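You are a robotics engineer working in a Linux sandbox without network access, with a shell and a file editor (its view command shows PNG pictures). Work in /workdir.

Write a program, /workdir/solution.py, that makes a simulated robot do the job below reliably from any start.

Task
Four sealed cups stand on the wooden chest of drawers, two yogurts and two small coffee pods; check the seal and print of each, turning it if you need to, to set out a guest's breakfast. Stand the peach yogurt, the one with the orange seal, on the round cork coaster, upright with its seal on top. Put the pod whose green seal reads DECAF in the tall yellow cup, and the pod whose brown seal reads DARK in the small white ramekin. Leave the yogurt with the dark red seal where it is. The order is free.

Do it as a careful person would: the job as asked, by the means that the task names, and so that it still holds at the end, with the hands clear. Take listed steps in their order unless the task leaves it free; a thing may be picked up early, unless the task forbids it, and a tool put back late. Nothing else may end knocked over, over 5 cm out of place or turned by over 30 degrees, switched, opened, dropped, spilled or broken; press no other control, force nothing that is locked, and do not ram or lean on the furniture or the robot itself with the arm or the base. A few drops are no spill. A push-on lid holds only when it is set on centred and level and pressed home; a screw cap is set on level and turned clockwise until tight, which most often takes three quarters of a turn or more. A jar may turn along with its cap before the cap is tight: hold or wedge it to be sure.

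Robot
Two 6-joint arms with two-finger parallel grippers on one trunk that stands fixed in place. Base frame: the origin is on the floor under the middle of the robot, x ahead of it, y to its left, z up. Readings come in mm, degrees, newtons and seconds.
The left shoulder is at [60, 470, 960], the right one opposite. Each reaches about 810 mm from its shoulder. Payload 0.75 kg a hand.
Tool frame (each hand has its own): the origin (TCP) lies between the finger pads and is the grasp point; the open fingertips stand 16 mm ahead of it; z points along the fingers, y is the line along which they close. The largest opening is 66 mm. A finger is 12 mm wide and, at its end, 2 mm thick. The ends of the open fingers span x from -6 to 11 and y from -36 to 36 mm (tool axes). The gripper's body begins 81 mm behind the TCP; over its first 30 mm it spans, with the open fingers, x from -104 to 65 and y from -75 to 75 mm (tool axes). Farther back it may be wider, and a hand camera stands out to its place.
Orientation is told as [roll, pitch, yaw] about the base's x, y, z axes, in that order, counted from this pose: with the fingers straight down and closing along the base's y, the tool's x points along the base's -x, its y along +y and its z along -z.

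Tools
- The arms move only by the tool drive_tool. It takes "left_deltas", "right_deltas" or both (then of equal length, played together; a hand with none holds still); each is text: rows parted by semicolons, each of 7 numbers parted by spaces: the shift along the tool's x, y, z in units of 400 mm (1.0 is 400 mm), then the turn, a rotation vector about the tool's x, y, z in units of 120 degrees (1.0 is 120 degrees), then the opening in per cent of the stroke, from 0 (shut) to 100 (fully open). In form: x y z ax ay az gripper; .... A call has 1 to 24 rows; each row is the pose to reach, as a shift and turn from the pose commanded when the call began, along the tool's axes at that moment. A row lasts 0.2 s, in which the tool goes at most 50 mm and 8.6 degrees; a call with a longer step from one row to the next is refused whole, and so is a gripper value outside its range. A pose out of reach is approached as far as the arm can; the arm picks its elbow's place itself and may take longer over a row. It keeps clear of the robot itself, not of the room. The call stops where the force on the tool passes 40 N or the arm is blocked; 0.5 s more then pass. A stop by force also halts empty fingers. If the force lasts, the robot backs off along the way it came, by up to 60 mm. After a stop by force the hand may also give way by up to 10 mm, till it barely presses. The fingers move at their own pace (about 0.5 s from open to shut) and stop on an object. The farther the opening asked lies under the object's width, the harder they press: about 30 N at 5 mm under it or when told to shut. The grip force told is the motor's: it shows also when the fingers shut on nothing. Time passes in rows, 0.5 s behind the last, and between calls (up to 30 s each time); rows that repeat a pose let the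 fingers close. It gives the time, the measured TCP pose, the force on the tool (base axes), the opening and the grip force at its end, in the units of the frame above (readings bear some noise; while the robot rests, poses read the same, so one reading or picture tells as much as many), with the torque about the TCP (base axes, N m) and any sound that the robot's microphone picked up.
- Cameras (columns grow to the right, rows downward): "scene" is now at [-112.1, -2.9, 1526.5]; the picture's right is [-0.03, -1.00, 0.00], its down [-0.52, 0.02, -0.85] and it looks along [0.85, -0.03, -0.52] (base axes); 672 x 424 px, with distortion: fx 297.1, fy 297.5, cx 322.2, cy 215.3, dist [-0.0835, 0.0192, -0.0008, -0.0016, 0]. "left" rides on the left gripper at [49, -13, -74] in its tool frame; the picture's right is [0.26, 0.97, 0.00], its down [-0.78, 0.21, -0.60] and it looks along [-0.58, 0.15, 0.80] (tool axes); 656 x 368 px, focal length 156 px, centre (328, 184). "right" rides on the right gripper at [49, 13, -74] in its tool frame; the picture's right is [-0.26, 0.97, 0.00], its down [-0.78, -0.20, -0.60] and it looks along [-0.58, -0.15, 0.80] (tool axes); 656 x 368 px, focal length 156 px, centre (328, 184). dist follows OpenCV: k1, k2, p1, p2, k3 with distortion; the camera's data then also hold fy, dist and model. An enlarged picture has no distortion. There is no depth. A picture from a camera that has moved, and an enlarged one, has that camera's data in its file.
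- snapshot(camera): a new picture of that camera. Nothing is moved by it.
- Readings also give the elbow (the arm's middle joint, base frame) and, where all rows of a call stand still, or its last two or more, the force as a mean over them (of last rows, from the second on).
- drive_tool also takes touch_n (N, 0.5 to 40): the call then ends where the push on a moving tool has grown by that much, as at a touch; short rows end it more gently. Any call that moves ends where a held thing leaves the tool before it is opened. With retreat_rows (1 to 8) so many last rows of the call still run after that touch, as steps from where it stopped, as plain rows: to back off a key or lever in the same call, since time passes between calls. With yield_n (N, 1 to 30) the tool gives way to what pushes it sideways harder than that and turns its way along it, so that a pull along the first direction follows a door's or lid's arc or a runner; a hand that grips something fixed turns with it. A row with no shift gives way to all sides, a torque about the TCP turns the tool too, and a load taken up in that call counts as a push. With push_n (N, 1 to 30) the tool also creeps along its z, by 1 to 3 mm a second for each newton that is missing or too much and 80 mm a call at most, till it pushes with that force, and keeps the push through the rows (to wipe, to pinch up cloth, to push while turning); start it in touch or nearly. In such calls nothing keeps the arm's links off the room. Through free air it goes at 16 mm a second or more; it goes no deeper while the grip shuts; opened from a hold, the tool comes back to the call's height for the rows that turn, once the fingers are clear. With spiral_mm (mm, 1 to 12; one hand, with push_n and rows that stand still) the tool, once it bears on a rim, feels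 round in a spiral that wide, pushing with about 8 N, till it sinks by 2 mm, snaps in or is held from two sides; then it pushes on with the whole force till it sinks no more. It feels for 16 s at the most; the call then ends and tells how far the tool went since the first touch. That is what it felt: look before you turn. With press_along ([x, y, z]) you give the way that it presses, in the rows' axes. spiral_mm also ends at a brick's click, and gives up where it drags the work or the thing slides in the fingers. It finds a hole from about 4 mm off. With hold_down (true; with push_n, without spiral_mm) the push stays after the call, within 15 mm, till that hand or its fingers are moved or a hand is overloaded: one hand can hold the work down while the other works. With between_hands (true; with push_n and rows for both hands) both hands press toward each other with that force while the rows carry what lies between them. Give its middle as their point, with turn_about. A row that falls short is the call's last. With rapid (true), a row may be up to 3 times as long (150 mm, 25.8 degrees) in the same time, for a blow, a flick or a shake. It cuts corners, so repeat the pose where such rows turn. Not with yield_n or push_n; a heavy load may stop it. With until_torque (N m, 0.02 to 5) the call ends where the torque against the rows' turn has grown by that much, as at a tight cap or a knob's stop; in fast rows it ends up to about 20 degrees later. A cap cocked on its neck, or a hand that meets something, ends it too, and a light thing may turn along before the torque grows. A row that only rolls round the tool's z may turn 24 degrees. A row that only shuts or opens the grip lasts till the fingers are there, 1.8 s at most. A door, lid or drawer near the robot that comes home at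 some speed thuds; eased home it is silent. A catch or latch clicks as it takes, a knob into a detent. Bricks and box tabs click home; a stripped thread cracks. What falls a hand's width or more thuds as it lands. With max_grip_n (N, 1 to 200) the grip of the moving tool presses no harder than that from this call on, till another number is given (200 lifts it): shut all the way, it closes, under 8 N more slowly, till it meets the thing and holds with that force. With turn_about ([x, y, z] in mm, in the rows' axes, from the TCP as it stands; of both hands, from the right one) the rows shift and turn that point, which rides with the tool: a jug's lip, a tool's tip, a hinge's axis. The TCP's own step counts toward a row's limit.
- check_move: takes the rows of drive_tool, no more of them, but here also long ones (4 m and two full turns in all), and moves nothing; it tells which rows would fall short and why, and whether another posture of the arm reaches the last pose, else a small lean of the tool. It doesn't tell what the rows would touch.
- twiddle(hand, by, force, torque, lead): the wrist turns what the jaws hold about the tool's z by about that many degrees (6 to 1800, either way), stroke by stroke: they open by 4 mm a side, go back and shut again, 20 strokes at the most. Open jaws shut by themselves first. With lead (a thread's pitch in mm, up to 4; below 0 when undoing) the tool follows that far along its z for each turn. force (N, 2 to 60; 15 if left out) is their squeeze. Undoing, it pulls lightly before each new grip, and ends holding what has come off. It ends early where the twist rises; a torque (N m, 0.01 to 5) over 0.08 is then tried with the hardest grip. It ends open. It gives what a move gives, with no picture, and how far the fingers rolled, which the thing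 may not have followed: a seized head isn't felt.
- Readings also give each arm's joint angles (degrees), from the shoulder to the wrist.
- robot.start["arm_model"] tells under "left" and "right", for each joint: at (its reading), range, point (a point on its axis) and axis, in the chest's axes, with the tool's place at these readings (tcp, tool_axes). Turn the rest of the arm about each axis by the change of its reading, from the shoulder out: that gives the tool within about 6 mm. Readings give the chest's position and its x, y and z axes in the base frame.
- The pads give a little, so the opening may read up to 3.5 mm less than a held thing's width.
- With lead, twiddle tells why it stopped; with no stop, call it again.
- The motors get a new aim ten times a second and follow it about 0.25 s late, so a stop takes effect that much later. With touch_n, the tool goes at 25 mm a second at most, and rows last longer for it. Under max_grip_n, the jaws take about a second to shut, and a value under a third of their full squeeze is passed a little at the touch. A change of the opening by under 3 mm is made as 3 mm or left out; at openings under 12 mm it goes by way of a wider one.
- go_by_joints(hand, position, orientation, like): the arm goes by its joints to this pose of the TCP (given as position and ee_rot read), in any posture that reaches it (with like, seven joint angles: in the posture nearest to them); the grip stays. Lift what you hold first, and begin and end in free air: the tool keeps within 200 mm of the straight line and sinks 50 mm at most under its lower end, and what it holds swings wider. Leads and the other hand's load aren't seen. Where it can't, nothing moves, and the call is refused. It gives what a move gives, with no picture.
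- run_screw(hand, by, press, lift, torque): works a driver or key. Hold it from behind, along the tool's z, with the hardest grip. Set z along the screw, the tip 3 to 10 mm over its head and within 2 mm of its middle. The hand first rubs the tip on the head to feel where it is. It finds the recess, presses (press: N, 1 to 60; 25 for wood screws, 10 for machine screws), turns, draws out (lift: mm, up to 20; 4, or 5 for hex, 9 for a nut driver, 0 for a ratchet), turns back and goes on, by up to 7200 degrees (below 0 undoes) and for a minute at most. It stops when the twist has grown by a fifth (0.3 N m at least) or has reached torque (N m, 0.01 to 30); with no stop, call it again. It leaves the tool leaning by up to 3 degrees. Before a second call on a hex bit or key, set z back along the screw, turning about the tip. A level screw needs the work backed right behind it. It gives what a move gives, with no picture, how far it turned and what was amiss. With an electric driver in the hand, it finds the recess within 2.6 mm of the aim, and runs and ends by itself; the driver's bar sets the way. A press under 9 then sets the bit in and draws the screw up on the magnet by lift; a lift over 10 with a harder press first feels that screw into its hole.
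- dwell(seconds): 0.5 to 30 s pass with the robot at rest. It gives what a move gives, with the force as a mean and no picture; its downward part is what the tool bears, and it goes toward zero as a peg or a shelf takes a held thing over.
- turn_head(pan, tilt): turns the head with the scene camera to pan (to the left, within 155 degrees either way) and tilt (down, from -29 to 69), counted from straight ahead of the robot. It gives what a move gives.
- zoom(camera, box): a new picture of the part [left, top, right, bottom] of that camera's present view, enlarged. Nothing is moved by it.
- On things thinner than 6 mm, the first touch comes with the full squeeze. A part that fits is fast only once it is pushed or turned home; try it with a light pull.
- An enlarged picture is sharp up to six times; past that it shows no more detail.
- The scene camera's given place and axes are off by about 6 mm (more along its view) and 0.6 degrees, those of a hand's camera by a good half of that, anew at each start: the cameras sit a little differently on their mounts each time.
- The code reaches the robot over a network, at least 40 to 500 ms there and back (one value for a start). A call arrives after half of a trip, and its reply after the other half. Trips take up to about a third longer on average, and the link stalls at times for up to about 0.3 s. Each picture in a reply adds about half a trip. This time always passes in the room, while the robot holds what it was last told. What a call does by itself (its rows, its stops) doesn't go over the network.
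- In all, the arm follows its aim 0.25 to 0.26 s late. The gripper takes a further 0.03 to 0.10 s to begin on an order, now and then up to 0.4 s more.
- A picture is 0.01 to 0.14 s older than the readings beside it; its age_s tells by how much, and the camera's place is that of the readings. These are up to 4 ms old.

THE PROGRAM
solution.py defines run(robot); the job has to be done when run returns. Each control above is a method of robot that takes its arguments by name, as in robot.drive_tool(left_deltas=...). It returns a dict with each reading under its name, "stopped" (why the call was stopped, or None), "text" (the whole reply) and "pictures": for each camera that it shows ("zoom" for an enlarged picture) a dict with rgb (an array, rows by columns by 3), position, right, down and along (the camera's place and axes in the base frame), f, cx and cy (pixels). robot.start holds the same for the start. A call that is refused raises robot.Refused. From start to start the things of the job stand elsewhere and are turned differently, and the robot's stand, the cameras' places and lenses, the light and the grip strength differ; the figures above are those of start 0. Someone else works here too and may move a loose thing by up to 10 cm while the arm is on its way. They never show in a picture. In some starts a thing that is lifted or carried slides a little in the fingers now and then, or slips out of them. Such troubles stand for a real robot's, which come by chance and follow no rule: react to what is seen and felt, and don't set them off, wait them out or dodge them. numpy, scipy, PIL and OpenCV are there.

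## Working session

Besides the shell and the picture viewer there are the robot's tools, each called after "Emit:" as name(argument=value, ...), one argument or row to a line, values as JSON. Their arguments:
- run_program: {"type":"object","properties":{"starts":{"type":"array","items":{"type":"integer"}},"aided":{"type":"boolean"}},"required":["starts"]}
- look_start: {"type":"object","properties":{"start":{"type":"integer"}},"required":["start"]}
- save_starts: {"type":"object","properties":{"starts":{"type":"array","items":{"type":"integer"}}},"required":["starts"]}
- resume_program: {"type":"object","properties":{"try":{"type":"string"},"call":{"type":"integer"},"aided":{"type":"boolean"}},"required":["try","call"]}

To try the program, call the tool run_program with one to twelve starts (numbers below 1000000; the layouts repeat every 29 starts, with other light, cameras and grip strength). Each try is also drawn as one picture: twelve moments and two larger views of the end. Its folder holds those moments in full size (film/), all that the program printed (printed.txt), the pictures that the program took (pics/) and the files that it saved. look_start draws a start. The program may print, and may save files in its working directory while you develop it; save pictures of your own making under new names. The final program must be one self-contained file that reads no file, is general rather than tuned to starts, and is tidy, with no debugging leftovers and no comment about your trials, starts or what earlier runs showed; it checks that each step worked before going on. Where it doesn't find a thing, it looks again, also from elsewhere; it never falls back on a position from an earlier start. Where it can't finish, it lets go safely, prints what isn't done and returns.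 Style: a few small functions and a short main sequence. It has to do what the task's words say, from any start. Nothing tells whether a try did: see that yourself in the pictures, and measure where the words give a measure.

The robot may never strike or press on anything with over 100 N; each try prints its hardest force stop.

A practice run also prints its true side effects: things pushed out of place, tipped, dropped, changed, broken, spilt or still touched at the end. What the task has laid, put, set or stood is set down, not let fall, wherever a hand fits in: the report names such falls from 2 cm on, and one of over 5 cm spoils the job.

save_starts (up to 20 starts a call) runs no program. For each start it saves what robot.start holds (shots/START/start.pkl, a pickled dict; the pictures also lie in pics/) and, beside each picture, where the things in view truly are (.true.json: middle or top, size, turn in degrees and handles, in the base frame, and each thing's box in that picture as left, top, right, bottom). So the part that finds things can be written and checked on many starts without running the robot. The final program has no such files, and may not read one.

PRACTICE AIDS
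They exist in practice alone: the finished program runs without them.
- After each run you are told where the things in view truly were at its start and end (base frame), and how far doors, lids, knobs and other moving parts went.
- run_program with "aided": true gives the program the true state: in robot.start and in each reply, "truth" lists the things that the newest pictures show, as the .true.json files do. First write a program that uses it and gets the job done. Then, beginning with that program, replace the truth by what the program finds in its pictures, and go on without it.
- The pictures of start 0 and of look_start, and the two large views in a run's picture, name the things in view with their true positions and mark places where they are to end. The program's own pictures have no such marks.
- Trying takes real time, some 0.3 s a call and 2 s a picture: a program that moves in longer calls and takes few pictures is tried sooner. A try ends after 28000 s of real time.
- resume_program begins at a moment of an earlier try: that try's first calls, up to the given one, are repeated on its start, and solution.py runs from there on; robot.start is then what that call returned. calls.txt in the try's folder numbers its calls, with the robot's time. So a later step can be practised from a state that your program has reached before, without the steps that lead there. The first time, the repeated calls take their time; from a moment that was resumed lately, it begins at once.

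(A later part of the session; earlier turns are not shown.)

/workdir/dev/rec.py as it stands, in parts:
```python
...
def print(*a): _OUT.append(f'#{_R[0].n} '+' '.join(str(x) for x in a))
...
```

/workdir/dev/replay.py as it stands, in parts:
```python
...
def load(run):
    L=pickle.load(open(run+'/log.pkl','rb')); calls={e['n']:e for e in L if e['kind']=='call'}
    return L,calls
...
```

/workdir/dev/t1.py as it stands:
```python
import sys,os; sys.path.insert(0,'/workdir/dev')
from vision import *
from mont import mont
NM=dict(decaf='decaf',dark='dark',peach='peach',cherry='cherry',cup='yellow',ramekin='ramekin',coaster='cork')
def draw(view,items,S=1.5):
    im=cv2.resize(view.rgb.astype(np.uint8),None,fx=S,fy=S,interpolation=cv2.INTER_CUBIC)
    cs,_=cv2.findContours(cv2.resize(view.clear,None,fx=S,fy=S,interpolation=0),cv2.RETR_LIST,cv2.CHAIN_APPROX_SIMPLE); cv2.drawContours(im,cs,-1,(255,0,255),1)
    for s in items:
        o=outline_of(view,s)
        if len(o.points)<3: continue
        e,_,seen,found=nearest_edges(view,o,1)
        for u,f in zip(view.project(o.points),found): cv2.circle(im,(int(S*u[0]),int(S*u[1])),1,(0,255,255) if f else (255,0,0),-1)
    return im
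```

```bash
cd /workdir && cat dev/vision.py && cat dev/rec.py && cat build.sh && ls runs
```

```text
from collections import namedtuple

import cv2
import numpy as np
from scipy.spatial.transform import Rotation

TOP = 1000.0
UP = np.array([0.0, 0.0, 1.0])

# Mixes of brightness, paleness, greenness and yellowness in which a surface stands out from what lies round it.
WHITE, VIVID, GREEN, DARK = (0, .7, .5, 0), (0, -1, 0, 0), (0, 0, .8, 0), (-.3, 0, 0, 0)
YELLOW, CORK, RED = (0, -.7, 0, .5), (.1, 0, 0, 1.5), (0, -.5, -.5, 0)
BRIGHT, PALE = (.5, 0, 0, 0), (.1, .8, 0, 0)

# A body of revolution: radii at its foot and top, height, and the radius and lower edge of its cap.
Shape = namedtuple('Shape', 'foot top height cap cap_z wall_mix top_mix wall_paint top_paint')
SHAPES = {
    'decaf': Shape(17.6, 22.3, 42, 22.5, 40.8, WHITE, GREEN, 'white', 'green'),
    'dark': Shape(17.6, 22.3, 42, 22.5, 40.8, WHITE, DARK, 'white', 'brown'),
    'peach': Shape(28, 35, 64.8, 38.5, 55.8, WHITE, VIVID, 'white', 'vivid'),
    'cherry': Shape(28, 35, 64.8, 38.5, 55.8, WHITE, RED, 'white', 'red'),
    'cup': Shape(26.7, 34, 85.5, 34, 85.5, YELLOW, YELLOW, 'vivid', None),
    'ramekin': Shape(36.5, 42, 41.3, 42, 41.3, WHITE, WHITE, 'white', 'white'),
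    'coaster': Shape(47.6, 47.6, 6, 47.6, 6, CORK, CORK, 'cork', 'cork'),
}
PODS, YOGURTS = ('decaf', 'dark'), ('peach', 'cherry')
PRINT_RING, LABEL_EDGE = 19.7, 5.5

# Edge points with their tangents, outward directions and colour mixes; a line is a thin bright stripe.
Outline = namedtuple('Outline', 'points tangents outward mixes line')
# The axis points from a thing's foot to its top; quality is the share of its outline that a picture bore out.
Thing = namedtuple('Thing', 'name centre axis quality', defaults=(UP, 0.0))


def unit(v):
    return v / np.linalg.norm(v, axis=-1, keepdims=True)


def turn_onto(a, b):
    """The smallest rotation that takes direction a to direction b."""
    return Rotation.align_vectors([b], [a])[0].as_matrix()


def grid(spread, step):
    axes = [np.arange(-int(s / step), int(s / step) + 1) * step for s in spread]
    return np.stack(np.meshgrid(*axes), -1).reshape(-1, 3).astype(float)


class View:
    """An undistorted picture with its camera's place and axes."""

    def __init__(self, picture, position=None, axes=None):
        self.rgb = cv2.GaussianBlur(picture['rgb'].astype(np.float32), (0, 0), 0.7)
        (red, green, blue), most = cv2.split(self.rgb), self.rgb.max(2) + 20
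        self.tones = cv2.merge([np.log(most), self.rgb.min(2) / most, (green - red) / (green + red + 20),
                                np.clip((green - blue) / (abs(red - blue) + 15), 0, 1)])
        self.position = picture['position'] if position is None else position
        self.axes = np.array([picture[k] for k in ('right', 'down', 'along')]) if axes is None else axes
        self.focal, self.centre = picture['f'], np.array([picture['cx'], picture['cy']])
        self.clear = np.pad(np.ones(np.subtract(self.rgb.shape[:2], 4), np.uint8), 2)
        hue, sat, val = cv2.split(cv2.cvtColor(cv2.GaussianBlur(self.rgb, (0, 0), 0.8) / 255, cv2.COLOR_RGB2HSV))
        self.paints = {
            'white': (sat < 0.3) & (val > 0.28),
            'green': (hue > 85) & (hue < 175) & (sat > 0.2),
            'brown': ((hue < 45) | (hue > 345)) & (sat > 0.15) & (val < 0.38),
            'red': ((hue > 320) | (hue < 5)) & (sat > 0.5),
            'vivid': (hue > 20) & (hue < 58) & (sat > 0.75),
            'cork': (hue > 22) & (hue < 48) & (sat > 0.3) & (sat < 0.9),
        }

    def project(self, points):
        q = (points - self.position) @ self.axes.T
        return q[..., :2] / np.maximum(q[..., 2:], 5) * self.focal + self.centre

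    def pixels_per_mm(self, point):
        return self.focal / max((point - self.position) @ self.axes[2], 30)

    def hide(self, points, margin=3):
        """Leave out of every fit what lies behind the convex body of these points."""
        hull = cv2.convexHull(self.project(points).astype(np.int32))
        cv2.fillConvexPoly(self.clear, hull, 0)
        cv2.polylines(self.clear, [hull], True, 0, 2 * margin)

    def at(self, image, uv):
        u = np.clip(uv[..., 0].astype(int), 0, image.shape[1] - 1)
        v = np.clip(uv[..., 1].astype(int), 0, image.shape[0] - 1)
        return image[v, u]

    def tones_at(self, uv):
        return cv2.remap(self.tones, (uv - 0.5).astype(np.float32), None, cv2.INTER_LINEAR, borderMode=cv2.BORDER_REPLICATE)

    def normals(self, outline):
        uv = self.project(outline.points)
        normals = unit((self.project(outline.points + outline.tangents) - uv)[:, ::-1] * [1, -1] + 1e-9)
        outward = ((self.project(outline.points + outline.outward) - uv) * normals).sum(1, keepdims=True)
        return np.where(outward < 0, -normals, normals)


def join(pieces):
    return Outline(*(np.concatenate(field) for field in zip(*pieces)))


def piece(points, tangents, outward, mix, line=False):
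    n = len(points)
    return Outline(points, *(np.broadcast_to(v, (n, np.shape(v)[-1])) for v in (tangents, outward, mix)), np.full(n, line))


def radials(angles):
    return np.stack([np.cos(angles), np.sin(angles), 0 * angles], -1)


def foot_of(thing):
    return thing.centre - thing.axis * SHAPES[thing.name].height / 2


def hull_of(thing):
    shape, ring = SHAPES[thing.name], radials(np.linspace(0, 2 * np.pi, 16, endpoint=False))
    points = np.concatenate([ring * shape.foot, ring * shape.cap + UP * shape.cap_z, ring * shape.cap + UP * shape.height])
    return foot_of(thing) + points @ turn_onto(UP, thing.axis).T


def body_frame(view, thing):
    """The body's axes, the camera's place in them, its bearing and the half angle of the wall that it sees."""
    shape, frame = SHAPES[thing.name], turn_onto(UP, thing.axis)
    eye = (view.position - foot_of(thing)) @ frame
    cone = shape.foot + (shape.top - shape.foot) * eye[2] / shape.cap_z
    return frame, eye, np.arctan2(eye[1], eye[0]), np.arccos(np.clip(cone / (np.hypot(*eye[:2]) + 1e-6), -1, 1))


def under_cap(shape, points, eye):
    """Which points the cap hides from a camera above it."""
    if eye[2] < shape.cap_z + 1:
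        return np.zeros(len(points), bool)
    through = points + (eye - points) * ((shape.cap_z - points[:, 2:]) / (eye[2] - points[:, 2:]))
    return (points[:, 2] < shape.cap_z - 0.1) & (np.hypot(*through[:, :2].T) < shape.cap + 0.5)


def outline_of(view, thing):
    """The edges that a thing shows to the camera."""
    name, shape = thing.name, SHAPES[thing.name]
    frame, eye, bearing, half = body_frame(view, thing)
    around = np.linspace(-np.pi, np.pi, 48, endpoint=False)
    near, far = around[abs(around) < half - 0.15], around[abs(around) > half + 0.05]

    def ring(radius, z, angles, outward, mix, line=False):
        out = radials(bearing + angles)
        return piece(out * radius + UP * z, np.cross(UP, out), out * outward[0] + UP * outward[1], mix, line)

    pieces = [ring(shape.foot, 0.3, *((near, (0, -1)) if eye[2] > 0 else (far, (1, 0))), shape.wall_mix)]
    for out in radials(bearing + np.array([-half, half])) if half > 0.2 and name != 'coaster' else []:
        rise = out * (shape.top - shape.foot) + UP * shape.cap_z
        heights = np.linspace(0.42 if name in YOGURTS else 0.08, 0.92, 12)[:, None]
        pieces.append(piece(out * shape.foot + heights * rise, unit(rise), out, shape.wall_mix))
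    if name in YOGURTS:
        pieces.append(ring(shape.foot + 0.7, LABEL_EDGE, near, (0, 1), PALE))
    if shape.cap_z < shape.height:
        pieces.append(ring(shape.cap if eye[2] > shape.cap_z else shape.top, shape.cap_z, near, (0, 1), PALE))
    if eye[2] > shape.height:
        pieces.append(ring(shape.cap, shape.height, far, (1, 0), shape.top_mix))
    elif name not in PODS:
        pieces.append(ring(shape.cap, shape.height, near, (0, 1), shape.top_mix))
    if eye[2] > shape.height + 0.25 * np.hypot(*eye[:2]):
        if name in PODS:
            pieces.append(ring(PRINT_RING, shape.height, around, (1, 0), PALE, line=True))
        elif name in ('cup', 'ramekin'):
            pieces.append(ring(shape.top - 2.6, shape.height, near, (-1, 0), BRIGHT))
    whole = join(pieces)
    points, tangents, outward, mixes, line = (field[~under_cap(shape, whole.points, eye)] for field in whole)
    return Outline(points @ frame.T + foot_of(thing), tangents @ frame.T, outward @ frame.T, mixes, line)


def faces_of(view, thing):
    """Points on the top and on the wall of a thing that the camera sees, with the paint that each face has."""
    shape = SHAPES[thing.name]
    frame, eye, bearing, half = body_frame(view, thing)
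    faces = []
    if shape.top_paint and eye[2] > shape.height + 0.3 * np.hypot(*eye[:2]):
        disc = np.concatenate([radials(np.arange(12) * np.pi / 6) * shape.cap * r for r in (0.4, 0.72)])
        faces.append((disc + UP * shape.height, shape.top_paint))
    out = radials(bearing + np.linspace(-0.7, 0.7, 7) * half)
    wall = np.concatenate([out * (shape.foot + (shape.top - shape.foot) * h) + UP * shape.cap_z * h
                           for h in (0.45, 0.6, 0.75)])
    if half > 0.6 and thing.name != 'coaster':
        faces.append((wall[~under_cap(shape, wall, eye)], shape.wall_paint))
    return [(points @ frame.T + foot_of(thing), paint) for points, paint in faces if len(points)]


def paint_match(view, faces, shifts):
    """For each shift, the share of the right paint on the worst face."""
    match = np.ones(len(shifts))
    for points, paint in faces:
        uv = view.project(points + shifts[:, None])
        seen = view.at(view.clear, uv)
        match = np.minimum(match, ((view.at(view.paints[paint], uv) * seen).sum(1) + 1.5) / (seen.sum(1) + 3))
    return match


def edge_match(view, outline, shifts, reach):
    """For each shift, how well the outline's steps lie within reach (mm) of steps in the picture."""
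    steps = ~outline.line
    across = view.normals(outline)[steps] * max(1.5, reach * view.pixels_per_mm(outline.points.mean(0)))
    uv = view.project(outline.points[steps] + shifts[:, None])
    tones = np.stack([(view.tones_at(uv + k * across) * outline.mixes[steps]).sum(-1) for k in (-1, -0.33, 0.33, 1)])
    contrast = np.maximum(tones[0] - tones[2], tones[1] - tones[3])
    seen = view.at(view.clear, uv)
    return (np.clip(contrast / 0.15, -0.5, 1) * seen + 0.4 * (1 - seen)).mean(1)


def nearest_edges(view, outline, reach):
    """The strongest fitting edge across each outline point: its pixel, the normal, and whether it is seen and found."""
    uv, normals = view.project(outline.points), view.normals(outline)
    scale = view.pixels_per_mm(outline.points.mean(0))
    offsets = np.linspace(-1, 1, 33) * max(1.5, reach * scale)
    across = normals[:, None] * max(1.2, 0.6 * scale) * np.where(outline.line, 1.4, 1)[:, None, None]
    spots = uv[:, None] + offsets[:, None] * normals[:, None]
    inside, middle, outside = ((view.tones_at(spots + k * across) * outline.mixes[:, None]).sum(-1) for k in (-1, 0, 1))
    response = np.where(outline.line[:, None], middle - np.maximum(inside, outside), inside - outside)
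    rows, best = np.arange(len(uv)), response.argmax(1)
    seen = view.at(view.clear, spots[rows, best]) > 0
    return spots[rows, best], normals, seen, seen & (response[rows, best] > 0.04) & (best > 0) & (best < len(offsets) - 1)


def fit(view, outline_at, guess, sigma, reaches=(3, 2, 1.5, 1.5)):
    """Fit the parameters of outline_at to the picture's edges; give them and the share of the outline found."""
    state, sigma = np.array(guess, float), np.array(sigma, float)
    quality = 0.0
    for reach in reaches:
        outline, motions = outline_at(state)
        if len(outline.points) < 12:
            return state, 0.0
        edges, normals, seen, found = nearest_edges(view, outline, reach)
        uv = view.project(outline.points)
        slopes = np.stack([((view.project(outline.points + 0.1 * m) - uv) * normals).sum(1) * 10 for m in motions], 1)
        misses, step = ((edges - uv) * normals).sum(1), np.zeros(len(state))
        noise = max(0.45, 0.35 * view.pixels_per_mm(outline.points.mean(0)))
        for width in (4, 2, 1.5, 1.5):
            weights = found / (1 + ((misses - slopes @ step) / (width * noise)) ** 2) / (3 * noise) ** 2
            step = np.linalg.solve(slopes.T @ (slopes * weights[:, None]) + np.diag(sigma ** -2),
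                                   slopes.T @ (weights * misses) - (state - guess) / sigma ** 2)
        state += step
        quality = (found & (abs(misses - slopes @ step) < 2.5 * noise)).sum() / max(seen.sum(), 0.5 * len(seen))
    return state, quality


def best_places(view, thing, spread, step, count):
    """The likeliest places for a thing on a grid round its centre, well apart from each other."""
    shifts = grid(spread, step)
    score = paint_match(view, faces_of(view, thing), shifts)
    outline, shifts, score = outline_of(view, thing), shifts[score > 0.3], score[score > 0.3]
    if not len(shifts) or len(outline.points) < 12:
        return
    score += edge_match(view, outline, shifts, step)
    for _ in range(count):
        if np.isfinite(score.max()):
            shift = shifts[score.argmax()]
            score[np.linalg.norm(shifts - shift, axis=1) < 2.5 * step] = -np.inf
            yield thing._replace(centre=thing.centre + shift)


def refine(view, thing, slack, lean):
    """Fit a thing's pose from close by, letting it shift by about slack (mm) and lean by about lean (degrees)."""
    across = turn_onto(UP, thing.axis)[:, :2]

    def posed(state):
        turn = Rotation.from_rotvec(across @ state[3:], degrees=True)
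        return thing._replace(centre=thing.centre + state[:3], axis=turn.apply(thing.axis))

    def outline_at(state):
        outline = outline_of(view, posed(state))
        arms = np.radians(outline.points - thing.centre - state[:3])
        return outline, [*np.eye(3), *(np.cross(axis, arms) for axis in across.T)]

    state, quality = fit(view, outline_at, np.zeros(5), [slack] * 3 + [lean] * 2, (4, 3, 2, 2, 1.5, 1.5))
    paint = paint_match(view, faces_of(view, posed(state)), np.zeros((1, 3)))[0]
    return posed(state)._replace(quality=quality * min(1, paint / 0.45))


def locate(view, thing, spread, slack, lean):
    """Find a thing within spread (mm along x, y, z) of where it is expected."""
    best = thing._replace(quality=0.0)
    for rough in best_places(view, thing, spread, 5, 8):
        for close in best_places(view, rough, np.minimum(spread, 6), 2, 1):
            best = max(best, refine(view, close, slack, lean), key=lambda seen: seen.quality)
        if best.quality > 0.88:
            break
    return best


# The left hand's camera in its tool frame; the right hand's is its mirror image.
MOUNT = np.array([49.0, -13.0, -74.0])
MOUNT_AXES = np.array([[.2558, .9667, 0], [-.776, .2053, -.5965], [-.5767, .1526, .8026]])
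# A finger as x, distance out from its pad, z: three edges that its camera sees, and a hull round all of it.
FINGER_EDGES = np.array([[[15.1, 17.9, -16.4], [8.3, 4.2, 16.5]], [[6, .5, 16.5], [1.2, .5, 16.7]],
                         [[-2.7, .9, 12.2], [-21.5, 6.1, -40]]])
FINGER_HULL = np.array([[8.3, 0, 16.5], [8.3, 4.2, 16.5], [-1.1, 0, 16.7], [-1.1, 4.2, 16.7], [-21.5, 6, -40],
                        [19.5, 6, -38], [19.5, 27, -38], [-21.5, 27, -40], [-24, 7, -52], [24, 7, -47], [24, 29, -47]])


def both_fingers(points, gap):
    return [(points + [0, gap / 2, 0]) * [1, side, 1] for side in (-1, 1)]


def camera_mount(side):
    if side == 'left':
        return MOUNT, MOUNT_AXES
    return MOUNT * [1, -1, 1], MOUNT_AXES * [1, -1, 1] * [[-1], [1], [1]]


def mount_from_fingers(picture, side, gap):
    """Where a hand's camera truly sits in the tool frame, from how it sees the fingers, and how sure that is."""
    nominal, axes = camera_mount(side)
    view = View(picture, nominal, axes)
    pieces = [piece(np.linspace(a, b, n), unit(b - a), np.array(out), DARK) for edges in both_fingers(FINGER_EDGES, gap)
              for (a, b), n, out in zip(edges, (20, 8, 24), ([1, 0, 0], [0, 0, 1], [-1, 0, 0]))]
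    fingers = join(pieces)
    shifts = grid([12, 12, 12], 1.5)
    guess = shifts[(edge_match(view, fingers, shifts, 1.5) - 2e-4 * (shifts ** 2).sum(1)).argmax()]
    shift, quality = fit(view, lambda s: (fingers._replace(points=fingers.points + s), np.eye(3)), guess, [5, 5, 5])
    return nominal - shift, quality


# ---- development recorder ----
import pickle as _pk, traceback as _tb, builtins as _bi
_LOG=[]
class _Rec:
    def __init__(s,r):
        s._r=r; s.start=r.start; s.Refused=r.Refused; s.n=0; s.truth={}
        _LOG.append(dict(kind='start',r={k:v for k,v in r.start.items() if k!='pictures'}))
        s.note(r.start,True)
    def note(s,r,quiet=False):
        for t in r.get('truth') or []:
            if 'napkin' in t['name'] or 'door' in t['name'] or 'drawer' in t['name']: continue
            k=t['name'].split()[0]; c=np.array(t['centre']); old=s.truth.get(k)
            if not quiet and (old is None or np.linalg.norm(c-old[0])>1.8 or abs(t.get('tilt',0)-old[1])>2): print('        T',k,c.tolist(),t.get('tilt'))
            elif old is not None: continue
            s.truth[k]=(c,t.get('tilt',0))
    def __getattr__(s,name):
        f=getattr(s._r,name)
        def call(**kw):
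            r=f(**kw); s.n+=1
            _LOG.append(dict(kind='call',n=s.n,name=name,kw=kw,r={k:v for k,v in r.items() if k!='pictures'},pics={k:{a:b for a,b in p.items() if a!='rgb'} for k,p in r.get('pictures',{}).items()}))
            extra=[l for l in r['text'].split('\n') if not l.startswith(('time','left_','right_','chest','head','taken','left joints','right joints')) and 'times; it has' not in l]
            if extra or r['stopped']: print(name,'STOPPED' if r['stopped'] else '',r['stopped'] or '',extra)
            s.note(r)
            return r
        return call
_OUT=[]
def print(*a): _OUT.append(f'#{_R[0].n} '+' '.join(str(x) for x in a))
_locate=locate
_np=np; np.set_printoptions(suppress=True,precision=1,linewidth=200)
def locate(view,thing,spread,slack,lean):
    s=_locate(view,thing,spread,slack,lean)
    if spread[0]<50 or s.quality>.4: _LOG.append(dict(kind='locate',n=getattr(view,'n',_R[0].n),thing=tuple(thing),spread=spread,slack=slack,lean=lean,position=view.position,axes=view.axes,clear=np.packbits(view.clear),out=tuple(s)))
    if spread[0]<50: print('  held' if spread[0]==6 else '  see',s.name,s.centre,'moved',s.centre-thing.centre,'lean %.1f q %.2f'%(np.degrees(np.arccos(np.clip(s.axis@thing.axis,-1,1))),s.quality))
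    return s
def _wrap(owner,name,after):
    f=getattr(owner,name) if owner else globals()[name]
    def g(*a,**k):
        try: r=f(*a,**k)
        except Trouble as t:
            if not hasattr(t,'told'): t.told=1; print('TROUBLE',name,t)
            raise
        after(r,*a,**k); return r
    setattr(owner,name,g) if owner else globals().__setitem__(name,g)
_vi=View.__init__
def _vinit(s,*a,**k): _vi(s,*a,**k); s.n=_R[0].n
View.__init__=_vinit
_wrap(Hand,'glide',lambda r,h,p,*a,**k: print('     glide',h.side[0],p.round(),'miss',p-h.position,'gap',h.gap))
_wrap(Hand,'grip',lambda r,h,o,**k: print('  grip',round(o,1),'gap',h.gap))
_wrap(Hand,'sight',lambda r,h,*a: print('      twist',Rotation.from_matrix(h.twist).as_rotvec(degrees=True),r.centre))
_wrap(None,'mount_from_fingers',lambda r,*a: print('  mount',r[0],round(r[1],2)))
_wrap(None,'search',lambda r,*a: print('SURVEY',' '.join(f"{n[:4]}({t.centre[0]:.0f},{t.centre[1]:.0f}){t.quality:.2f}"+(f'AX{t.axis}' if t.axis[2]<.9 else '') for n,t in r.items())))
_wrap(None,'plan',lambda r,h,t,j: print('PLAN',j.name,r[0].side,[Rotation.from_matrix(a@FINGERS_DOWN).as_euler('xyz',degrees=True).round()[1:].tolist() for a in r[1:]]))
_wrap(None,'put_back',lambda *a: print('NOTE put back'))
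_wrap(None,'hand_areas',lambda *a: print('NOTE hand view'))
for _n in ('search_further','pick','place','move'): _wrap(None,_n,lambda *a: None)
_run=run; _R=[None]
def run(robot):
    _R[0]=_Rec(robot)
    try: _run(_R[0])
    except Exception: print('CRASH',_tb.format_exc())
    finally:
        _pk.dump(_LOG,open('log.pkl','wb')); open('out.txt','w').write('\n'.join(_OUT)+'\n')
        _bi.print('\n'.join(l[:160] for l in _OUT if any(k in l for k in('NOTE','TROUBLE','CRASH','Not done','not done'))))
#!/bin/sh
cd /workdir
if [ "$1" = final ]; then cat dev/vision.py dev/control.py > solution.py; else cat dev/vision.py dev/control.py $1 dev/rec.py > solution.py; fi
python3 -c "import ast;ast.parse(open('solution.py').read())"
002_start1
004_start0
005_start0
006_start0
007_start1
007_start18
007_start2
007_start4
008_start18
009_start18
010_start18
010_start2
010_start3
010_start4
010_start5
010_start6
011_start18
011_start4
011_start7
011_start8
```

```bash
cd /workdir && head -230 runs/011_start18/out.txt | cut -c1-220
```

```text
#2      glide l [ 185.  599. 1160.] miss [ 0.2 -1.  -2.5] gap 66.0
#3      glide l [ 216.  361. 1160.] miss [2.1 2.7 1.3] gap 66.0
#4      glide r [ 240. -470. 1160.] miss [ 1.7  0.9 -1.5] gap 66.0
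#5      glide r [ 216. -361. 1160.] miss [ 1.7 -0.6 -5.4] gap 66.0
#9 SURVEY deca(341,177)0.98 dark(341,-219)0.95 peac(360,-32)0.73 cher(500,-212)0.88 cup(511,-65)0.85 rame(369,-132)0.95 coas(372,69)1.00
#9 PLAN decaf left [[-55.0, -46.0], [-62.0, -50.0]]
#10      glide l [ 311.  208. 1113.] miss [-2.2 -0.2  2.4] gap 66.0
#11   mount [ 47.9 -12.7 -73.5] 1.0
#11   see decaf [ 342.9  195.  1020.2] moved [ 2.  17.8 -0.8] lean 2.2 q 0.98
#11       twist [ 0.9 -1.9 -0.6] [ 343.7  191.7 1021. ]
#12      glide l [ 297.  240. 1077.] miss [-0.9 -0.6  1.1] gap 66.0
#13   see decaf [ 342.4  186.9 1017.9] moved [-1.3 -4.8 -3.1] lean 0.9 q 0.73
#13       twist [ 0.9 -1.  -0.7] [ 341.7  187.5 1016.9]
#14      glide l [ 321.  209. 1047.] miss [-1.3 -1.8  1. ] gap 66.0
#15   see decaf [ 342.2  184.3 1016.3] moved [ 0.5 -3.2 -0.6] lean 1.1 q 0.73
#15       twist [ 0.8  0.1 -0.4] [ 341.9  184.8 1015.6]
#16      glide l [ 338.  189. 1029.] miss [0.8 1.  0.1] gap 66.0
#17   grip 0 gap 40.9
#18         T decaf [340.0, 185.0, 1133.0] 1
#18      glide l [ 339.  186. 1142.] miss [-1.2  0.3  0.4] gap 40.9
#19         T decaf [491.0, -31.0, 1127.0] 8
#19      glide l [ 486.  -28. 1142.] miss [-2.4  2.2  7.2] gap 40.9
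#20         T decaf [490.0, -30.0, 1134.0] 8
#20      glide l [ 486.  -28. 1142.] miss [-1.4  1.   0.6] gap 40.9
#21   held decaf [ 491.3  -32.4 1128.2] moved [-0.  -0.5  0.2] lean 1.4 q 0.55
#21   see cup [ 511.1  -54.4 1036.1] moved [-1.4  3.3 -1.3] lean 0.3 q 0.73
#21       twist [ 0.9 -0.2 -0.6] [ 511.1  -55.  1036.2]
#22         T decaf [511.0, -51.0, 1125.0] 7
#22      glide l [ 507.  -51. 1142.] miss [-1.5 -0.7  9.9] gap 40.9
#23         T decaf [512.0, -52.0, 1137.0] 9
#23      glide l [ 507.  -51. 1142.] miss [-1.9  0.3 -1.6] gap 40.9
#24   held decaf [ 507.1  -46.9 1131. ] moved [-6.   8.3  0.2] lean 4.9 q 0.55
#24   see cup [ 511.4  -54.4 1036.7] moved [0.3 0.6 0.5] lean 0.3 q 0.74
#24       twist [ 1.  -0.4 -0.8] [ 511.3  -55.  1036.7]
#25         T decaf [515.0, -63.0, 1129.0] 7
#25      glide l [ 513.  -60. 1144.] miss [0.2 2.6 7.4] gap 40.9
#26         T decaf [516.0, -62.0, 1136.0] 8
#26      glide l [ 513.  -60. 1144.] miss [-0.   0.9  1.4] gap 40.9
#27 drive_tool STOPPED stopped in row 3 (left hand): the force on the tool passed its limit at 40 N (the readings are from after the stop); the commanded pose is now the measured one ['stops so far: 1, the hardest at 40 
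#27         T decaf [517.0, -61.0, 1131.0] 8
#27 TROUBLE glide the left arm was stopped: stopped in row 3 (left hand): the force on the tool passed its limit at 40 N (the readings are from after the stop); the commanded pose is now the measured one
#28 drive_tool   ['stops so far: 1, the hardest at 40 N']
#28         T decaf [516.0, -60.0, 1147.0] 8
#28      glide l [ 514.  -60. 1144.] miss [  0.6  -1.2 -10.3] gap 40.9
#29 drive_tool   ['stops so far: 1, the hardest at 40 N']
#29         T decaf [517.0, -60.0, 1142.0] 8
#29      glide l [ 514.  -60. 1144.] miss [-0.4 -0.4 -4.8] gap 40.9
#30 drive_tool STOPPED stopped in row 4 (left hand): the force on the tool passed its limit at 40 N (the readings are from after the stop); the commanded pose is now the measured one ['stops so far: 2, the hardest at 40 
#30         T decaf [514.0, -55.0, 1137.0] 8
#30 TROUBLE glide the left arm was stopped: stopped in row 4 (left hand): the force on the tool passed its limit at 40 N (the readings are from after the stop); the commanded pose is now the measured one
#31 drive_tool   ['heard: thud', 'stops so far: 2, the hardest at 40 N']
#31         T decaf [499.0, -55.0, 1026.0] 1
#31         T yellow [500.0, -57.0, 1043.0] 1
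#31   grip 66 gap 65.7
#32 drive_tool STOPPED stopped in row 4 (left hand): the force on the tool passed its limit at 40 N (the readings are from after the stop); the commanded pose is now the measured one ['stops so far: 3, the hardest at 40 
#32 TROUBLE glide the left arm was stopped: stopped in row 4 (left hand): the force on the tool passed its limit at 40 N (the readings are from after the stop); the commanded pose is now the measured one
#33 drive_tool   ['stops so far: 3, the hardest at 40 N']
#34 drive_tool   ['stops so far: 3, the hardest at 40 N']
#34      glide l [ 216.  361. 1160.] miss [-0.6 -1.2  4.4] gap 65.7
#38 SURVEY dark(341,-218)0.93 peac(360,-32)0.74 cher(500,-212)0.86 cup(500,-68)0.84 rame(369,-132)0.93 coas(372,69)1.00
#39 drive_tool   ['stops so far: 3, the hardest at 40 N']
#39      glide l [ 300.  230. 1220.] miss [14.9 10.   1.3] gap 65.7
#41 drive_tool   ['stops so far: 3, the hardest at 40 N']
#41      glide l [ 216.  361. 1160.] miss [ 0.4 -3.6  7.4] gap 65.7
#41 NOTE hand view
#41 SURVEY peac(361,-3)0.67 cup(495,-36)0.64 rame(372,-96)0.49 coas(374,93)1.00 deca(332,-172)0.85AX[ 0.9 -0.   0.3]
#41 PLAN decaf right [[-35.0, 88.0], [-35.0, 42.0]]
#42 drive_tool   ['stops so far: 3, the hardest at 40 N']
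#42      glide r [ 303. -203. 1113.] miss [-1.9 -1.1 -2. ] gap 66.0
#43   mount [ 46.5  12.2 -71. ] 0.98
#43   see decaf [ 322.8 -208.1 1009.6] moved [ -9.6 -36.4 -11.4] lean 4.3 q 0.47
#43 TROUBLE sight the decaf is not seen from the right hand
#44 drive_tool   ['stops so far: 3, the hardest at 40 N']
#44   grip 66 gap 66.0
#45 drive_tool   ['stops so far: 3, the hardest at 40 N']
#45      glide r [ 286. -223. 1157.] miss [ 0.5 -1.8 -2.7] gap 66.0
#46 drive_tool   ['stops so far: 3, the hardest at 40 N']
#46      glide r [ 216. -361. 1160.] miss [-1.   3.7 -2.2] gap 66.0
#50 SURVEY dark(341,-218)0.94 peac(360,-32)0.74 cher(500,-212)0.87 cup(500,-68)0.82 rame(369,-132)0.94 coas(372,69)1.00
#51 drive_tool   ['stops so far: 3, the hardest at 40 N']
#51      glide l [ 300.  230. 1220.] miss [15.9  8.3 -0.7] gap 65.7
#53 drive_tool   ['stops so far: 3, the hardest at 40 N']
#53      glide l [ 216.  361. 1160.] miss [ 0.1 -3.1  2.2] gap 65.7
#53 NOTE hand view
#53 SURVEY peac(362,-3)0.67 cup(497,-37)0.60 rame(371,-97)0.54 coas(374,93)1.00 deca(332,-138)0.76AX[ 1.  -0.   0.3]
#53 PLAN decaf right [[-35.0, -1.0], [-35.0, 42.0]]
#54 drive_tool   ['stops so far: 3, the hardest at 40 N']
#54      glide r [ 305. -171. 1113.] miss [ 6.7 -5.2 -4.3] gap 66.0
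#55   see decaf [ 346.9 -134.8 1024.6] moved [14.6  3.4  3.6] lean 8.4 q 0.39
#55 TROUBLE sight the decaf is not seen from the right hand
#56 drive_tool   ['stops so far: 3, the hardest at 40 N']
#56   grip 66 gap 66.0
#57 drive_tool   ['stops so far: 3, the hardest at 40 N']
#57      glide r [ 280. -189. 1159.] miss [ 0.1  0.7 -2.4] gap 66.0
#58 drive_tool   ['stops so far: 3, the hardest at 40 N']
#58      glide r [ 216. -361. 1160.] miss [ 1.1  0.5 -1.7] gap 66.0
#62 SURVEY dark(341,-218)0.95 peac(360,-32)0.76 cher(500,-212)0.87 cup(500,-68)0.83 rame(369,-132)0.94 coas(372,69)1.00
#63 drive_tool   ['stops so far: 3, the hardest at 40 N']
#63      glide l [ 300.  230. 1220.] miss [12.9  3.4  1.6] gap 65.7
#65 drive_tool   ['stops so far: 3, the hardest at 40 N']
#65      glide l [ 216.  361. 1160.] miss [-0.4 -3.9  5.8] gap 65.7
#65 NOTE hand view
#65 SURVEY peac(361,-3)0.69 cup(496,-36)0.63 rame(372,-95)0.59 coas(374,93)0.98 deca(332,-173)0.85AX[ 0.9 -0.   0.3]
#65 PLAN decaf right [[-35.0, 89.0], [-35.0, 42.0]]
#66 drive_tool   ['stops so far: 3, the hardest at 40 N']
#66      glide r [ 303. -205. 1113.] miss [-1.9  1.5 -5.6] gap 66.0
#67   see decaf [ 349.  -203.1 1004.1] moved [ 16.9 -30.3 -16.9] lean 6.6 q 0.47
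#67 TROUBLE sight the decaf is not seen from the right hand
#68 drive_tool   ['stops so far: 3, the hardest at 40 N']
#68   grip 66 gap 66.0
#69 drive_tool   ['stops so far: 3, the hardest at 40 N']
#69      glide r [ 285. -227. 1160.] miss [-1.1 -0.4 -3.7] gap 66.0
#70 drive_tool   ['stops so far: 3, the hardest at 40 N']
#70      glide r [ 216. -361. 1160.] miss [-0.8  2.6 -3.5] gap 66.0
#74 SURVEY dark(341,-218)0.94 peac(360,-32)0.74 cher(500,-212)0.86 cup(500,-68)0.84 rame(369,-132)0.93 coas(372,69)1.00
#75 drive_tool   ['stops so far: 3, the hardest at 40 N']
#75      glide l [ 300.  230. 1220.] miss [18.7  7.5  0.7] gap 65.7
#77 drive_tool   ['stops so far: 3, the hardest at 40 N']
#77      glide l [ 216.  361. 1160.] miss [ 1.4 -3.8  6. ] gap 65.7
#77 NOTE hand view
#77 SURVEY peac(362,-3)0.63 cup(497,-36)0.64 rame(371,-97)0.49 coas(374,93)1.00 deca(332,-149)0.74AX[ 1.  -0.   0.3]
#77 PLAN decaf right [[-35.0, -0.0], [-35.0, 42.0]]
#78 drive_tool   ['stops so far: 3, the hardest at 40 N']
#78      glide r [ 304. -182. 1113.] miss [ 5.4 -4.3 -3.9] gap 66.0
#79   see decaf [ 319.4 -138.  1016.1] moved [-12.6  11.2  -4.9] lean 5.9 q 0.47
#79 TROUBLE sight the decaf is not seen from the right hand
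#80 drive_tool   ['stops so far: 3, the hardest at 40 N']
#80   grip 66 gap 66.0
#81 drive_tool   ['stops so far: 3, the hardest at 40 N']
#81      glide r [ 280. -200. 1159.] miss [ 0.3  0.5 -2.7] gap 66.0
#82 drive_tool   ['stops so far: 3, the hardest at 40 N']
#82      glide r [ 216. -361. 1160.] miss [ 0.4  0.3 -3.1] gap 66.0
#86 SURVEY dark(341,-218)0.93 peac(360,-32)0.76 cher(500,-212)0.88 cup(500,-68)0.83 rame(370,-132)0.94 coas(372,69)1.00
#90 SURVEY dark(341,-218)0.94 peac(360,-32)0.76 cher(500,-212)0.85 cup(499,-68)0.82 rame(369,-132)0.94 coas(372,69)1.00
#90 PLAN dark right [[-35.0, 42.0], [-35.0, 48.0]]
#91 drive_tool   ['stops so far: 3, the hardest at 40 N']
#91      glide r [ 309. -247. 1113.] miss [-0.1  0.5 -4.1] gap 66.0
#92   see dark [ 338.2 -211.3 1023.3] moved [-3.2  7.2  2.3] lean 1.3 q 0.84
#92       twist [ 0.  -1.3 -0. ] [ 339.7 -210.  1024.3]
#93 drive_tool   ['stops so far: 3, the hardest at 40 N']
#93      glide r [ 305. -241. 1100.] miss [-1.5 -0.3 -1.7] gap 66.0
#94   see dark [ 339.7 -209.7 1023.7] moved [-0.1  0.2 -0.6] lean 0.3 q 0.85
#94       twist [-0.2 -1.2  0.1] [ 339.4 -209.5 1023.7]
#95 drive_tool   ['stops so far: 3, the hardest at 40 N']
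#95      glide r [ 324. -223. 1063.] miss [-1.6  0.5 -2.2] gap 66.0
#96   see dark [ 340.9 -208.5 1021.4] moved [ 1.5  1.  -2.3] lean 0.2 q 0.80
#96       twist [-0.1 -1.4  0.1] [ 341.1 -208.4 1021.5]
#97 drive_tool   ['stops so far: 3, the hardest at 40 N']
#97      glide r [ 339. -210. 1036.] miss [-0.8  1.9  0.4] gap 66.0
#98 drive_tool   ['stops so far: 3, the hardest at 40 N']
#98         T dark [343.0, -208.0, 1021.0] 0
#98   grip 0 gap 40.6
#99 drive_tool   ['stops so far: 3, the hardest at 40 N']
#99         T dark [344.0, -208.0, 1092.0] 1
#99      glide r [ 340. -212. 1102.] miss [-1.2 -0.1 -2.3] gap 40.6
#100 drive_tool   ['stops so far: 3, the hardest at 40 N']
#100         T dark [371.0, -122.0, 1093.0] 1
#100      glide r [ 369. -126. 1102.] miss [-0.2  1.3 -3.7] gap 40.6
#101   held dark [ 372.4 -123.3 1091. ] moved [ 2.9 -0.2 -2.5] lean 1.5 q 0.59
#101   see ramekin [ 371.9 -120.8 1019.7] moved [ 2.8  1.  -1.5] lean 0.1 q 0.87
#101       twist [-0.1 -1.6  0.1] [ 372.1 -120.6 1019.7]
#102 drive_tool   ['stops so far: 3, the hardest at 40 N']
#102         T dark [372.0, -121.0, 1096.0] 1
#102      glide r [ 369. -125. 1106.] miss [-1.3  1.6 -2.9] gap 40.6
#103   held dark [ 372.  -123.4 1094.4] moved [-1.6 -1.1  0.4] lean 0.7 q 0.64
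#103   see ramekin [ 372.1 -120.4 1019.5] moved [ 0.   0.3 -0.1] lean 0.1 q 0.85
#103       twist [-0.1 -1.7  0.1] [ 372.2 -120.3 1019.5]
#104 drive_tool   ['stops so far: 3, the hardest at 40 N']
#104         T dark [376.0, -119.0, 1096.0] 1
#104      glide r [ 370. -123. 1109.] miss [-3.2  1.6 -0.2] gap 40.6
#105 drive_tool   ['stops so far: 3, the hardest at 40 N']
#105         T dark [376.0, -118.0, 1036.0] 1
#105      glide r [ 370. -123. 1047.] miss [-3.4  0.2 -1. ] gap 40.6
#106 drive_tool   ['stops so far: 3, the hardest at 40 N']
#106         T dark [374.0, -118.0, 1033.0] 1
#106      glide r [ 370. -123. 1047.] miss [-1.6  0.2  0.7] gap 40.6
#107 drive_tool   ['stops so far: 3, the hardest at 40 N']
#107         T dark [373.0, -121.0, 1026.0] 1
#107   grip 47.9 gap 47.5
#108 drive_tool   ['stops so far: 3, the hardest at 40 N']
#108      glide r [ 372. -123. 1081.] miss [-1.5 -0.2 -4.2] gap 47.5
#109 drive_tool   ['stops so far: 3, the hardest at 40 N']
#109      glide r [ 374. -123. 1140.] miss [-0.2  1.7 -4.8] gap 65.7
#110 drive_tool   ['stops so far: 3, the hardest at 40 N']
#110      glide r [ 216. -361. 1160.] miss [ 0.9  1.1 -2.8] gap 65.7
#114 SURVEY dark(379,-134)0.81 peac(360,-32)0.74 cher(500,-212)0.86 cup(500,-68)0.83 rame(370,-132)0.96 coas(372,69)1.00
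#118 SURVEY dark(379,-134)0.82 peac(360,-32)0.74 cher(500,-212)0.86 cup(500,-68)0.83 rame(370,-132)0.97 coas(372,69)1.00
#118 PLAN peach left [[-55.0, -59.0], [-55.0, -52.0]]
#119 drive_tool   ['stops so far: 3, the hardest at 40 N']
#119      glide l [ 338.    5. 1136.] miss [15.2  7.5  0. ] gap 65.7
#120   see peach [ 364.8  -17.4 1024.7] moved [ 5.  14.1 -7.7] lean 3.1 q 0.72
#120       twist [-0.2 -3.1 -0.1] [ 369.6  -20.8 1027.2]
#121 drive_tool   ['stops so far: 3, the hardest at 40 N']
#121      glide l [ 335.   37. 1061.] miss [-1.8 -0.1 -2.9] gap 65.7
#122   see peach [ 361.2  -23.7 1028.2] moved [-8.4 -2.9  0.9] lean 1.6 q 0.74
#122       twist [ 0.6 -2.4 -1.2] [ 360.2  -23.8 1027.6]
#123 drive_tool   ['stops so far: 3, the hardest at 40 N']
#123      glide l [ 345.    2. 1036.] miss [-3.3  1.3 -2.7] gap 65.7
#124 drive_tool   ['stops so far: 3, the hardest at 40 N']
#124      glide l [ 345.    2. 1036.] miss [-0.2  2.4 -1.4] gap 65.7
#125   see peach [ 361.1  -24.8 1026.9] moved [ 0.9 -1.  -0.7] lean 0.4 q 0.76
#125       twist [ 0.5 -2.2 -0.9] [ 361.1  -24.7 1026.8]
#126 drive_tool   ['stops so far: 3, the hardest at 40 N']
#126      glide l [ 358.  -20. 1018.] miss [-2.   2.4 -3.5] gap 65.7
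#127 drive_tool   ['stops so far: 3, the hardest at 40 N']
#127      glide l [ 358.  -20. 1018.] miss [-0.8  0.3  0.9] gap 65.7
#128 drive_tool   ['stops so far: 3, the hardest at 40 N']
#128   grip 0 gap 57.1
#129 drive_tool   ['stops so far: 3, the hardest at 40 N']
#129         T peach [360.0, -21.0, 1065.0] 1
#129      glide l [ 359.  -20. 1050.] miss [-0.2 -0.2  1.5] gap 57.1
#130 drive_tool   ['stops so far: 3, the hardest at 40 N']
#130         T peach [374.0, 81.0, 1070.0] 3
#130      glide l [ 371.   79. 1050.] miss [-2.   0.6 -1.2] gap 56.1
#131   held peach [ 374.8   76.8 1064.7] moved [-1.1  1.9  3.7] lean 4.1 q 0.86
#131   see coaster [377.3  75.7 997.6] moved [3.5 0.3 0.1] lean 0.0 q 0.94
#131       twist [ 0.5 -2.1 -0.9] [377.3  75.7 997.6]
#132 drive_tool   ['stops so far: 3, the hardest at 40 N']
#132         T peach [379.0, 80.0, 1070.0] 3
#132      glide l [ 376.   78. 1051.] miss [-2.7 -0.   0.5] gap 56.1
#133   held peach [ 379.9   76.1 1063.9] moved [-0.1  0.3 -0.4] lean 1.1 q 0.82
#133   see coaster [376.4  76.2 997.7] moved [-0.9  0.5  0.1] lean 0.1 q 0.91
#133       twist [ 0.5 -2.2 -1. ] [376.3  76.1 997.7]
#134 drive_tool   ['stops so far: 3, the hardest at 40 N']
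#134         T peach [376.0, 81.0, 1066.0] 4
#134      glide l [ 375.   78. 1050.] miss [-0.6 -1.8  3.8] gap 56.1
#135 drive_tool   ['stops so far: 3, the hardest at 40 N']
#135         T peach [378.0, 78.0, 1041.0] 3
#135      glide l [ 375.   78. 1022.] miss [-2.1  2.7  0.4] gap 56.1
#136 drive_tool   ['stops so far: 3, the hardest at 40 N']
```

```bash
cd /workdir && python3 - <<'E'
import pickle,numpy as np
np.set_printoptions(suppress=True,precision=1,linewidth=220)
L=pickle.load(open('runs/011_start18/log.pkl','rb'))
for e in L:
    if e['kind']=='call' and e['name']=='drive_tool' and 16<=e['n']<=34:
        r=e['r']; print(e['n'],r['left_position'],r['left_force'],r['left_moment'],r['left_joint angles'], 'STOP' if r['stopped'] else '')
E
cat dev/show.py; cat dev/evals.py; ls shots | tr '\n' ' '
```

```text
16 [337.4, 187.7, 1028.8] [-6.5, 9.4, -1.1] [0.28, 0.36, 0.04] [45.7, -19.3, 0.0, 132.9, -1.8, 11.3, 0.3] 
17 [338.8, 186.5, 1029.6] [-6.4, 9.1, -0.1] [-0.31, -0.21, -0.01] [45.9, -19.1, 0.0, 132.7, -3.7, 11.1, 2.2] 
18 [340.0, 186.2, 1141.7] [2.2, -0.5, -9.8] [-0.29, -0.26, -0.01] [46.1, -23.4, 0.0, 113.8, -2.3, 34.9, 0.3] 
19 [488.3, -30.0, 1134.9] [-16.7, 20.0, -11.0] [-0.25, -0.3, 0.02] [49.8, 25.9, 0.0, 58.9, -2.1, 34.0, 0.7] 
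20 [487.3, -28.8, 1141.5] [19.0, -22.6, 9.1] [0.4, 0.21, 0.02] [49.8, 25.3, 0.0, 59.0, -2.0, 33.9, 0.6] 
22 [508.7, -50.6, 1132.6] [-20.8, 24.4, -12.7] [-0.31, -0.21, -0.05] [49.5, 34.3, 0.0, 45.0, -1.6, 39.9, 0.1] 
23 [509.1, -51.6, 1144.1] [7.3, -8.0, 2.7] [0.16, 0.16, 0.02] [49.5, 34.3, 0.0, 43.5, -1.4, 40.1, -0.2] 
25 [513.2, -62.2, 1136.7] [-21.7, 26.8, -14.1] [-0.22, -0.3, 0.03] [49.9, 38.8, 0.0, 36.3, -1.6, 44.0, -0.3] 
26 [513.4, -60.5, 1142.7] [14.7, -17.9, 5.6] [0.27, 0.09, 0.03] [49.9, 38.8, 0.0, 35.3, -2.0, 44.7, 0.0] 
27 [514.5, -59.9, 1138.1] [-15.3, 18.4, -12.0] [-0.27, -0.31, 0.02] [49.9, 38.5, 0.0, 36.7, -2.5, 43.8, 0.1] STOP
28 [513.9, -58.7, 1154.6] [7.5, -8.5, 10.0] [0.26, 0.38, -0.04] [49.9, 39.1, 0.0, 32.8, -2.4, 46.2, -0.1] 
29 [514.9, -59.5, 1149.1] [4.2, -4.2, 7.9] [0.27, 0.25, -0.04] [49.9, 39.1, 0.0, 33.8, -2.7, 45.5, 0.0] 
30 [511.6, -54.5, 1144.3] [-21.6, 24.8, -15.1] [-0.24, -0.3, 0.02] [49.8, 36.8, 0.0, 38.5, -2.7, 43.8, 0.1] STOP
31 [511.8, -55.1, 1143.8] [0.2, -2.5, 1.6] [0.05, 0.02, 0.0] [49.8, 37.0, 0.0, 38.3, -2.7, 43.8, 0.0] 
32 [507.1, -50.3, 1148.2] [-21.2, 24.9, -14.5] [-0.24, -0.31, 0.04] [49.9, 34.9, 0.0, 41.0, -3.0, 43.1, 0.3] STOP
33 [216.3, 362.1, 1155.8] [6.2, -5.2, 7.7] [-0.2, -0.28, -0.02] [35.2, -55.2, 0.0, 120.1, -0.6, 74.4, -0.6] 
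34 [216.2, 362.2, 1155.6] [3.8, -6.5, 6.6] [-0.14, -0.33, 0.08] [35.1, -55.2, 0.0, 120.1, -0.5, 74.4, -0.7] 
import sys; sys.path.insert(0,'/workdir/dev')
from replay import *
# usage: show.py cols scale run:start:n,n ... [raw]
cols=int(sys.argv[1]); S=float(sys.argv[2]); ims=[];lab=[]; raw='raw' in sys.argv
for a in sys.argv[3:]:
    if a=='raw': continue
    run=rundir(a); L,calls=load(run)
    for n in map(int,a.split(':')[2].split(',')):
        k,p=picture(run,calls,n); es=[e for e in L if e['kind']=='locate' and e['n']==n and (k!='zoom' or e['out'][3]>.4)]
        v=view_of(run,calls,es[-1])[1] if es else View(p)
        im=cv2.resize(p['rgb'],None,fx=S,fy=S,interpolation=cv2.INTER_CUBIC) if raw else draw(v,[Thing(*e['out']) for e in es],S)
        ims.append(im[:int(240*S),int(150*S):int(510*S)].copy() if k in('left','right') else cv2.resize(im,(int(360*S),int(360*S*im.shape[0]/im.shape[1])),interpolation=cv2.INTER_AREA)[:int(240*S)]); lab.append(f"{a.split(':')[1]}/{n} "+' '.join(f"{e['out'][0][:3]}{e['out'][3]:.2f}" for e in es if k!='zoom'))
mont(ims,cols,'/workdir/m.png',lab)
import sys,time; sys.path.insert(0,'/workdir/dev')
from replay import *
from t1 import NM
exec(open('/workdir/dev/control.py').read())
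np.set_printoptions(suppress=True,precision=1,linewidth=200)
def surveys(run):
    L,calls=load(run); T={}; cur=[]
    for n,c in calls.items():
        for t in c['r'].get('truth') or []:
            for k,v in NM.items():
                if t['name'].startswith(v): T[k]=t
        if c['pics'] and 'zoom' in c['pics'] and c['kw']['camera']=='scene':
            cur.append(n)
            if len(cur)==3: yield run,calls,cur,dict(T); cur=[]
        elif c['pics']: cur=[]
_locate=locate; ALL=[]
def locate(view,thing,*a):
    s=_locate(view,thing,*a); ALL.append((s,view)); return s
if __name__=='__main__':
  ims=[];lab=[]; tumbled=sys.argv[1]; which=eval(sys.argv[2])
  for a in sys.argv[3:]:
    S=list(surveys(rundir(a)))
    for run,calls,cur,T in (S if which is None else [S[i] for i in which]):
        t0=time.time(); ALL.clear()
        th=search([(View(picture(run,calls,n)[1]),m,AREA_SPREAD) for n,m in zip(cur,AREAS)],tumbled)
        bad={}
        for s,v in ALL:
            k=s.name+('' if s.axis[2]>.9 else '~')
            if s.name in T and apart(s.centre,np.array(T[s.name]['centre']))>35 and s.quality>bad.get(k,(.3,))[0]: bad[k]=(s.quality,s,v)
        print(a,cur[-1],'%.0fs'%(time.time()-t0),' '.join(f"{k[:4]} {th[k].quality:.2f}{(th[k].centre-T.get(k,{'centre':0})['centre'])[:2].round().astype(int)}"+(f'AX{th[k].axis}' if th[k].axis[2]<.9 else '') if k in th else f'{k[:4]} --' for k in SHAPES),'| false',' '.join(f'{k} {b[0]:.2f}' for k,b in bad.items()))
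        for s,v in [(s,v) for s,v in ALL if s.name in th and s.quality==th[s.name].quality and (s.quality<.65 or s.axis[2]<.9)]+[b[1:] for b in bad.values() if b[0]>.42]:
            u=(v.project(s.centre)*2).astype(int); im=np.pad(draw(v,[s],2),((120,120),(120,120),(0,0))); u=np.clip(u,0,np.array(im.shape[1::-1])-240); ims.append(im[u[1]:u[1]+240,u[0]:u[0]+240].copy()); lab.append(f'{a} {s.name[:4]} {s.quality:.2f}')
  if ims: mont(ims[:21],7,'/workdir/m.png',lab)
0 1 10 100 101 102 11 12 13 14 15 16 17 18 19 2 20 21 22 23 24 25 26 27 28 29 3 30 31 4 44 47 5 58 59 6 7 76 8 9 
```

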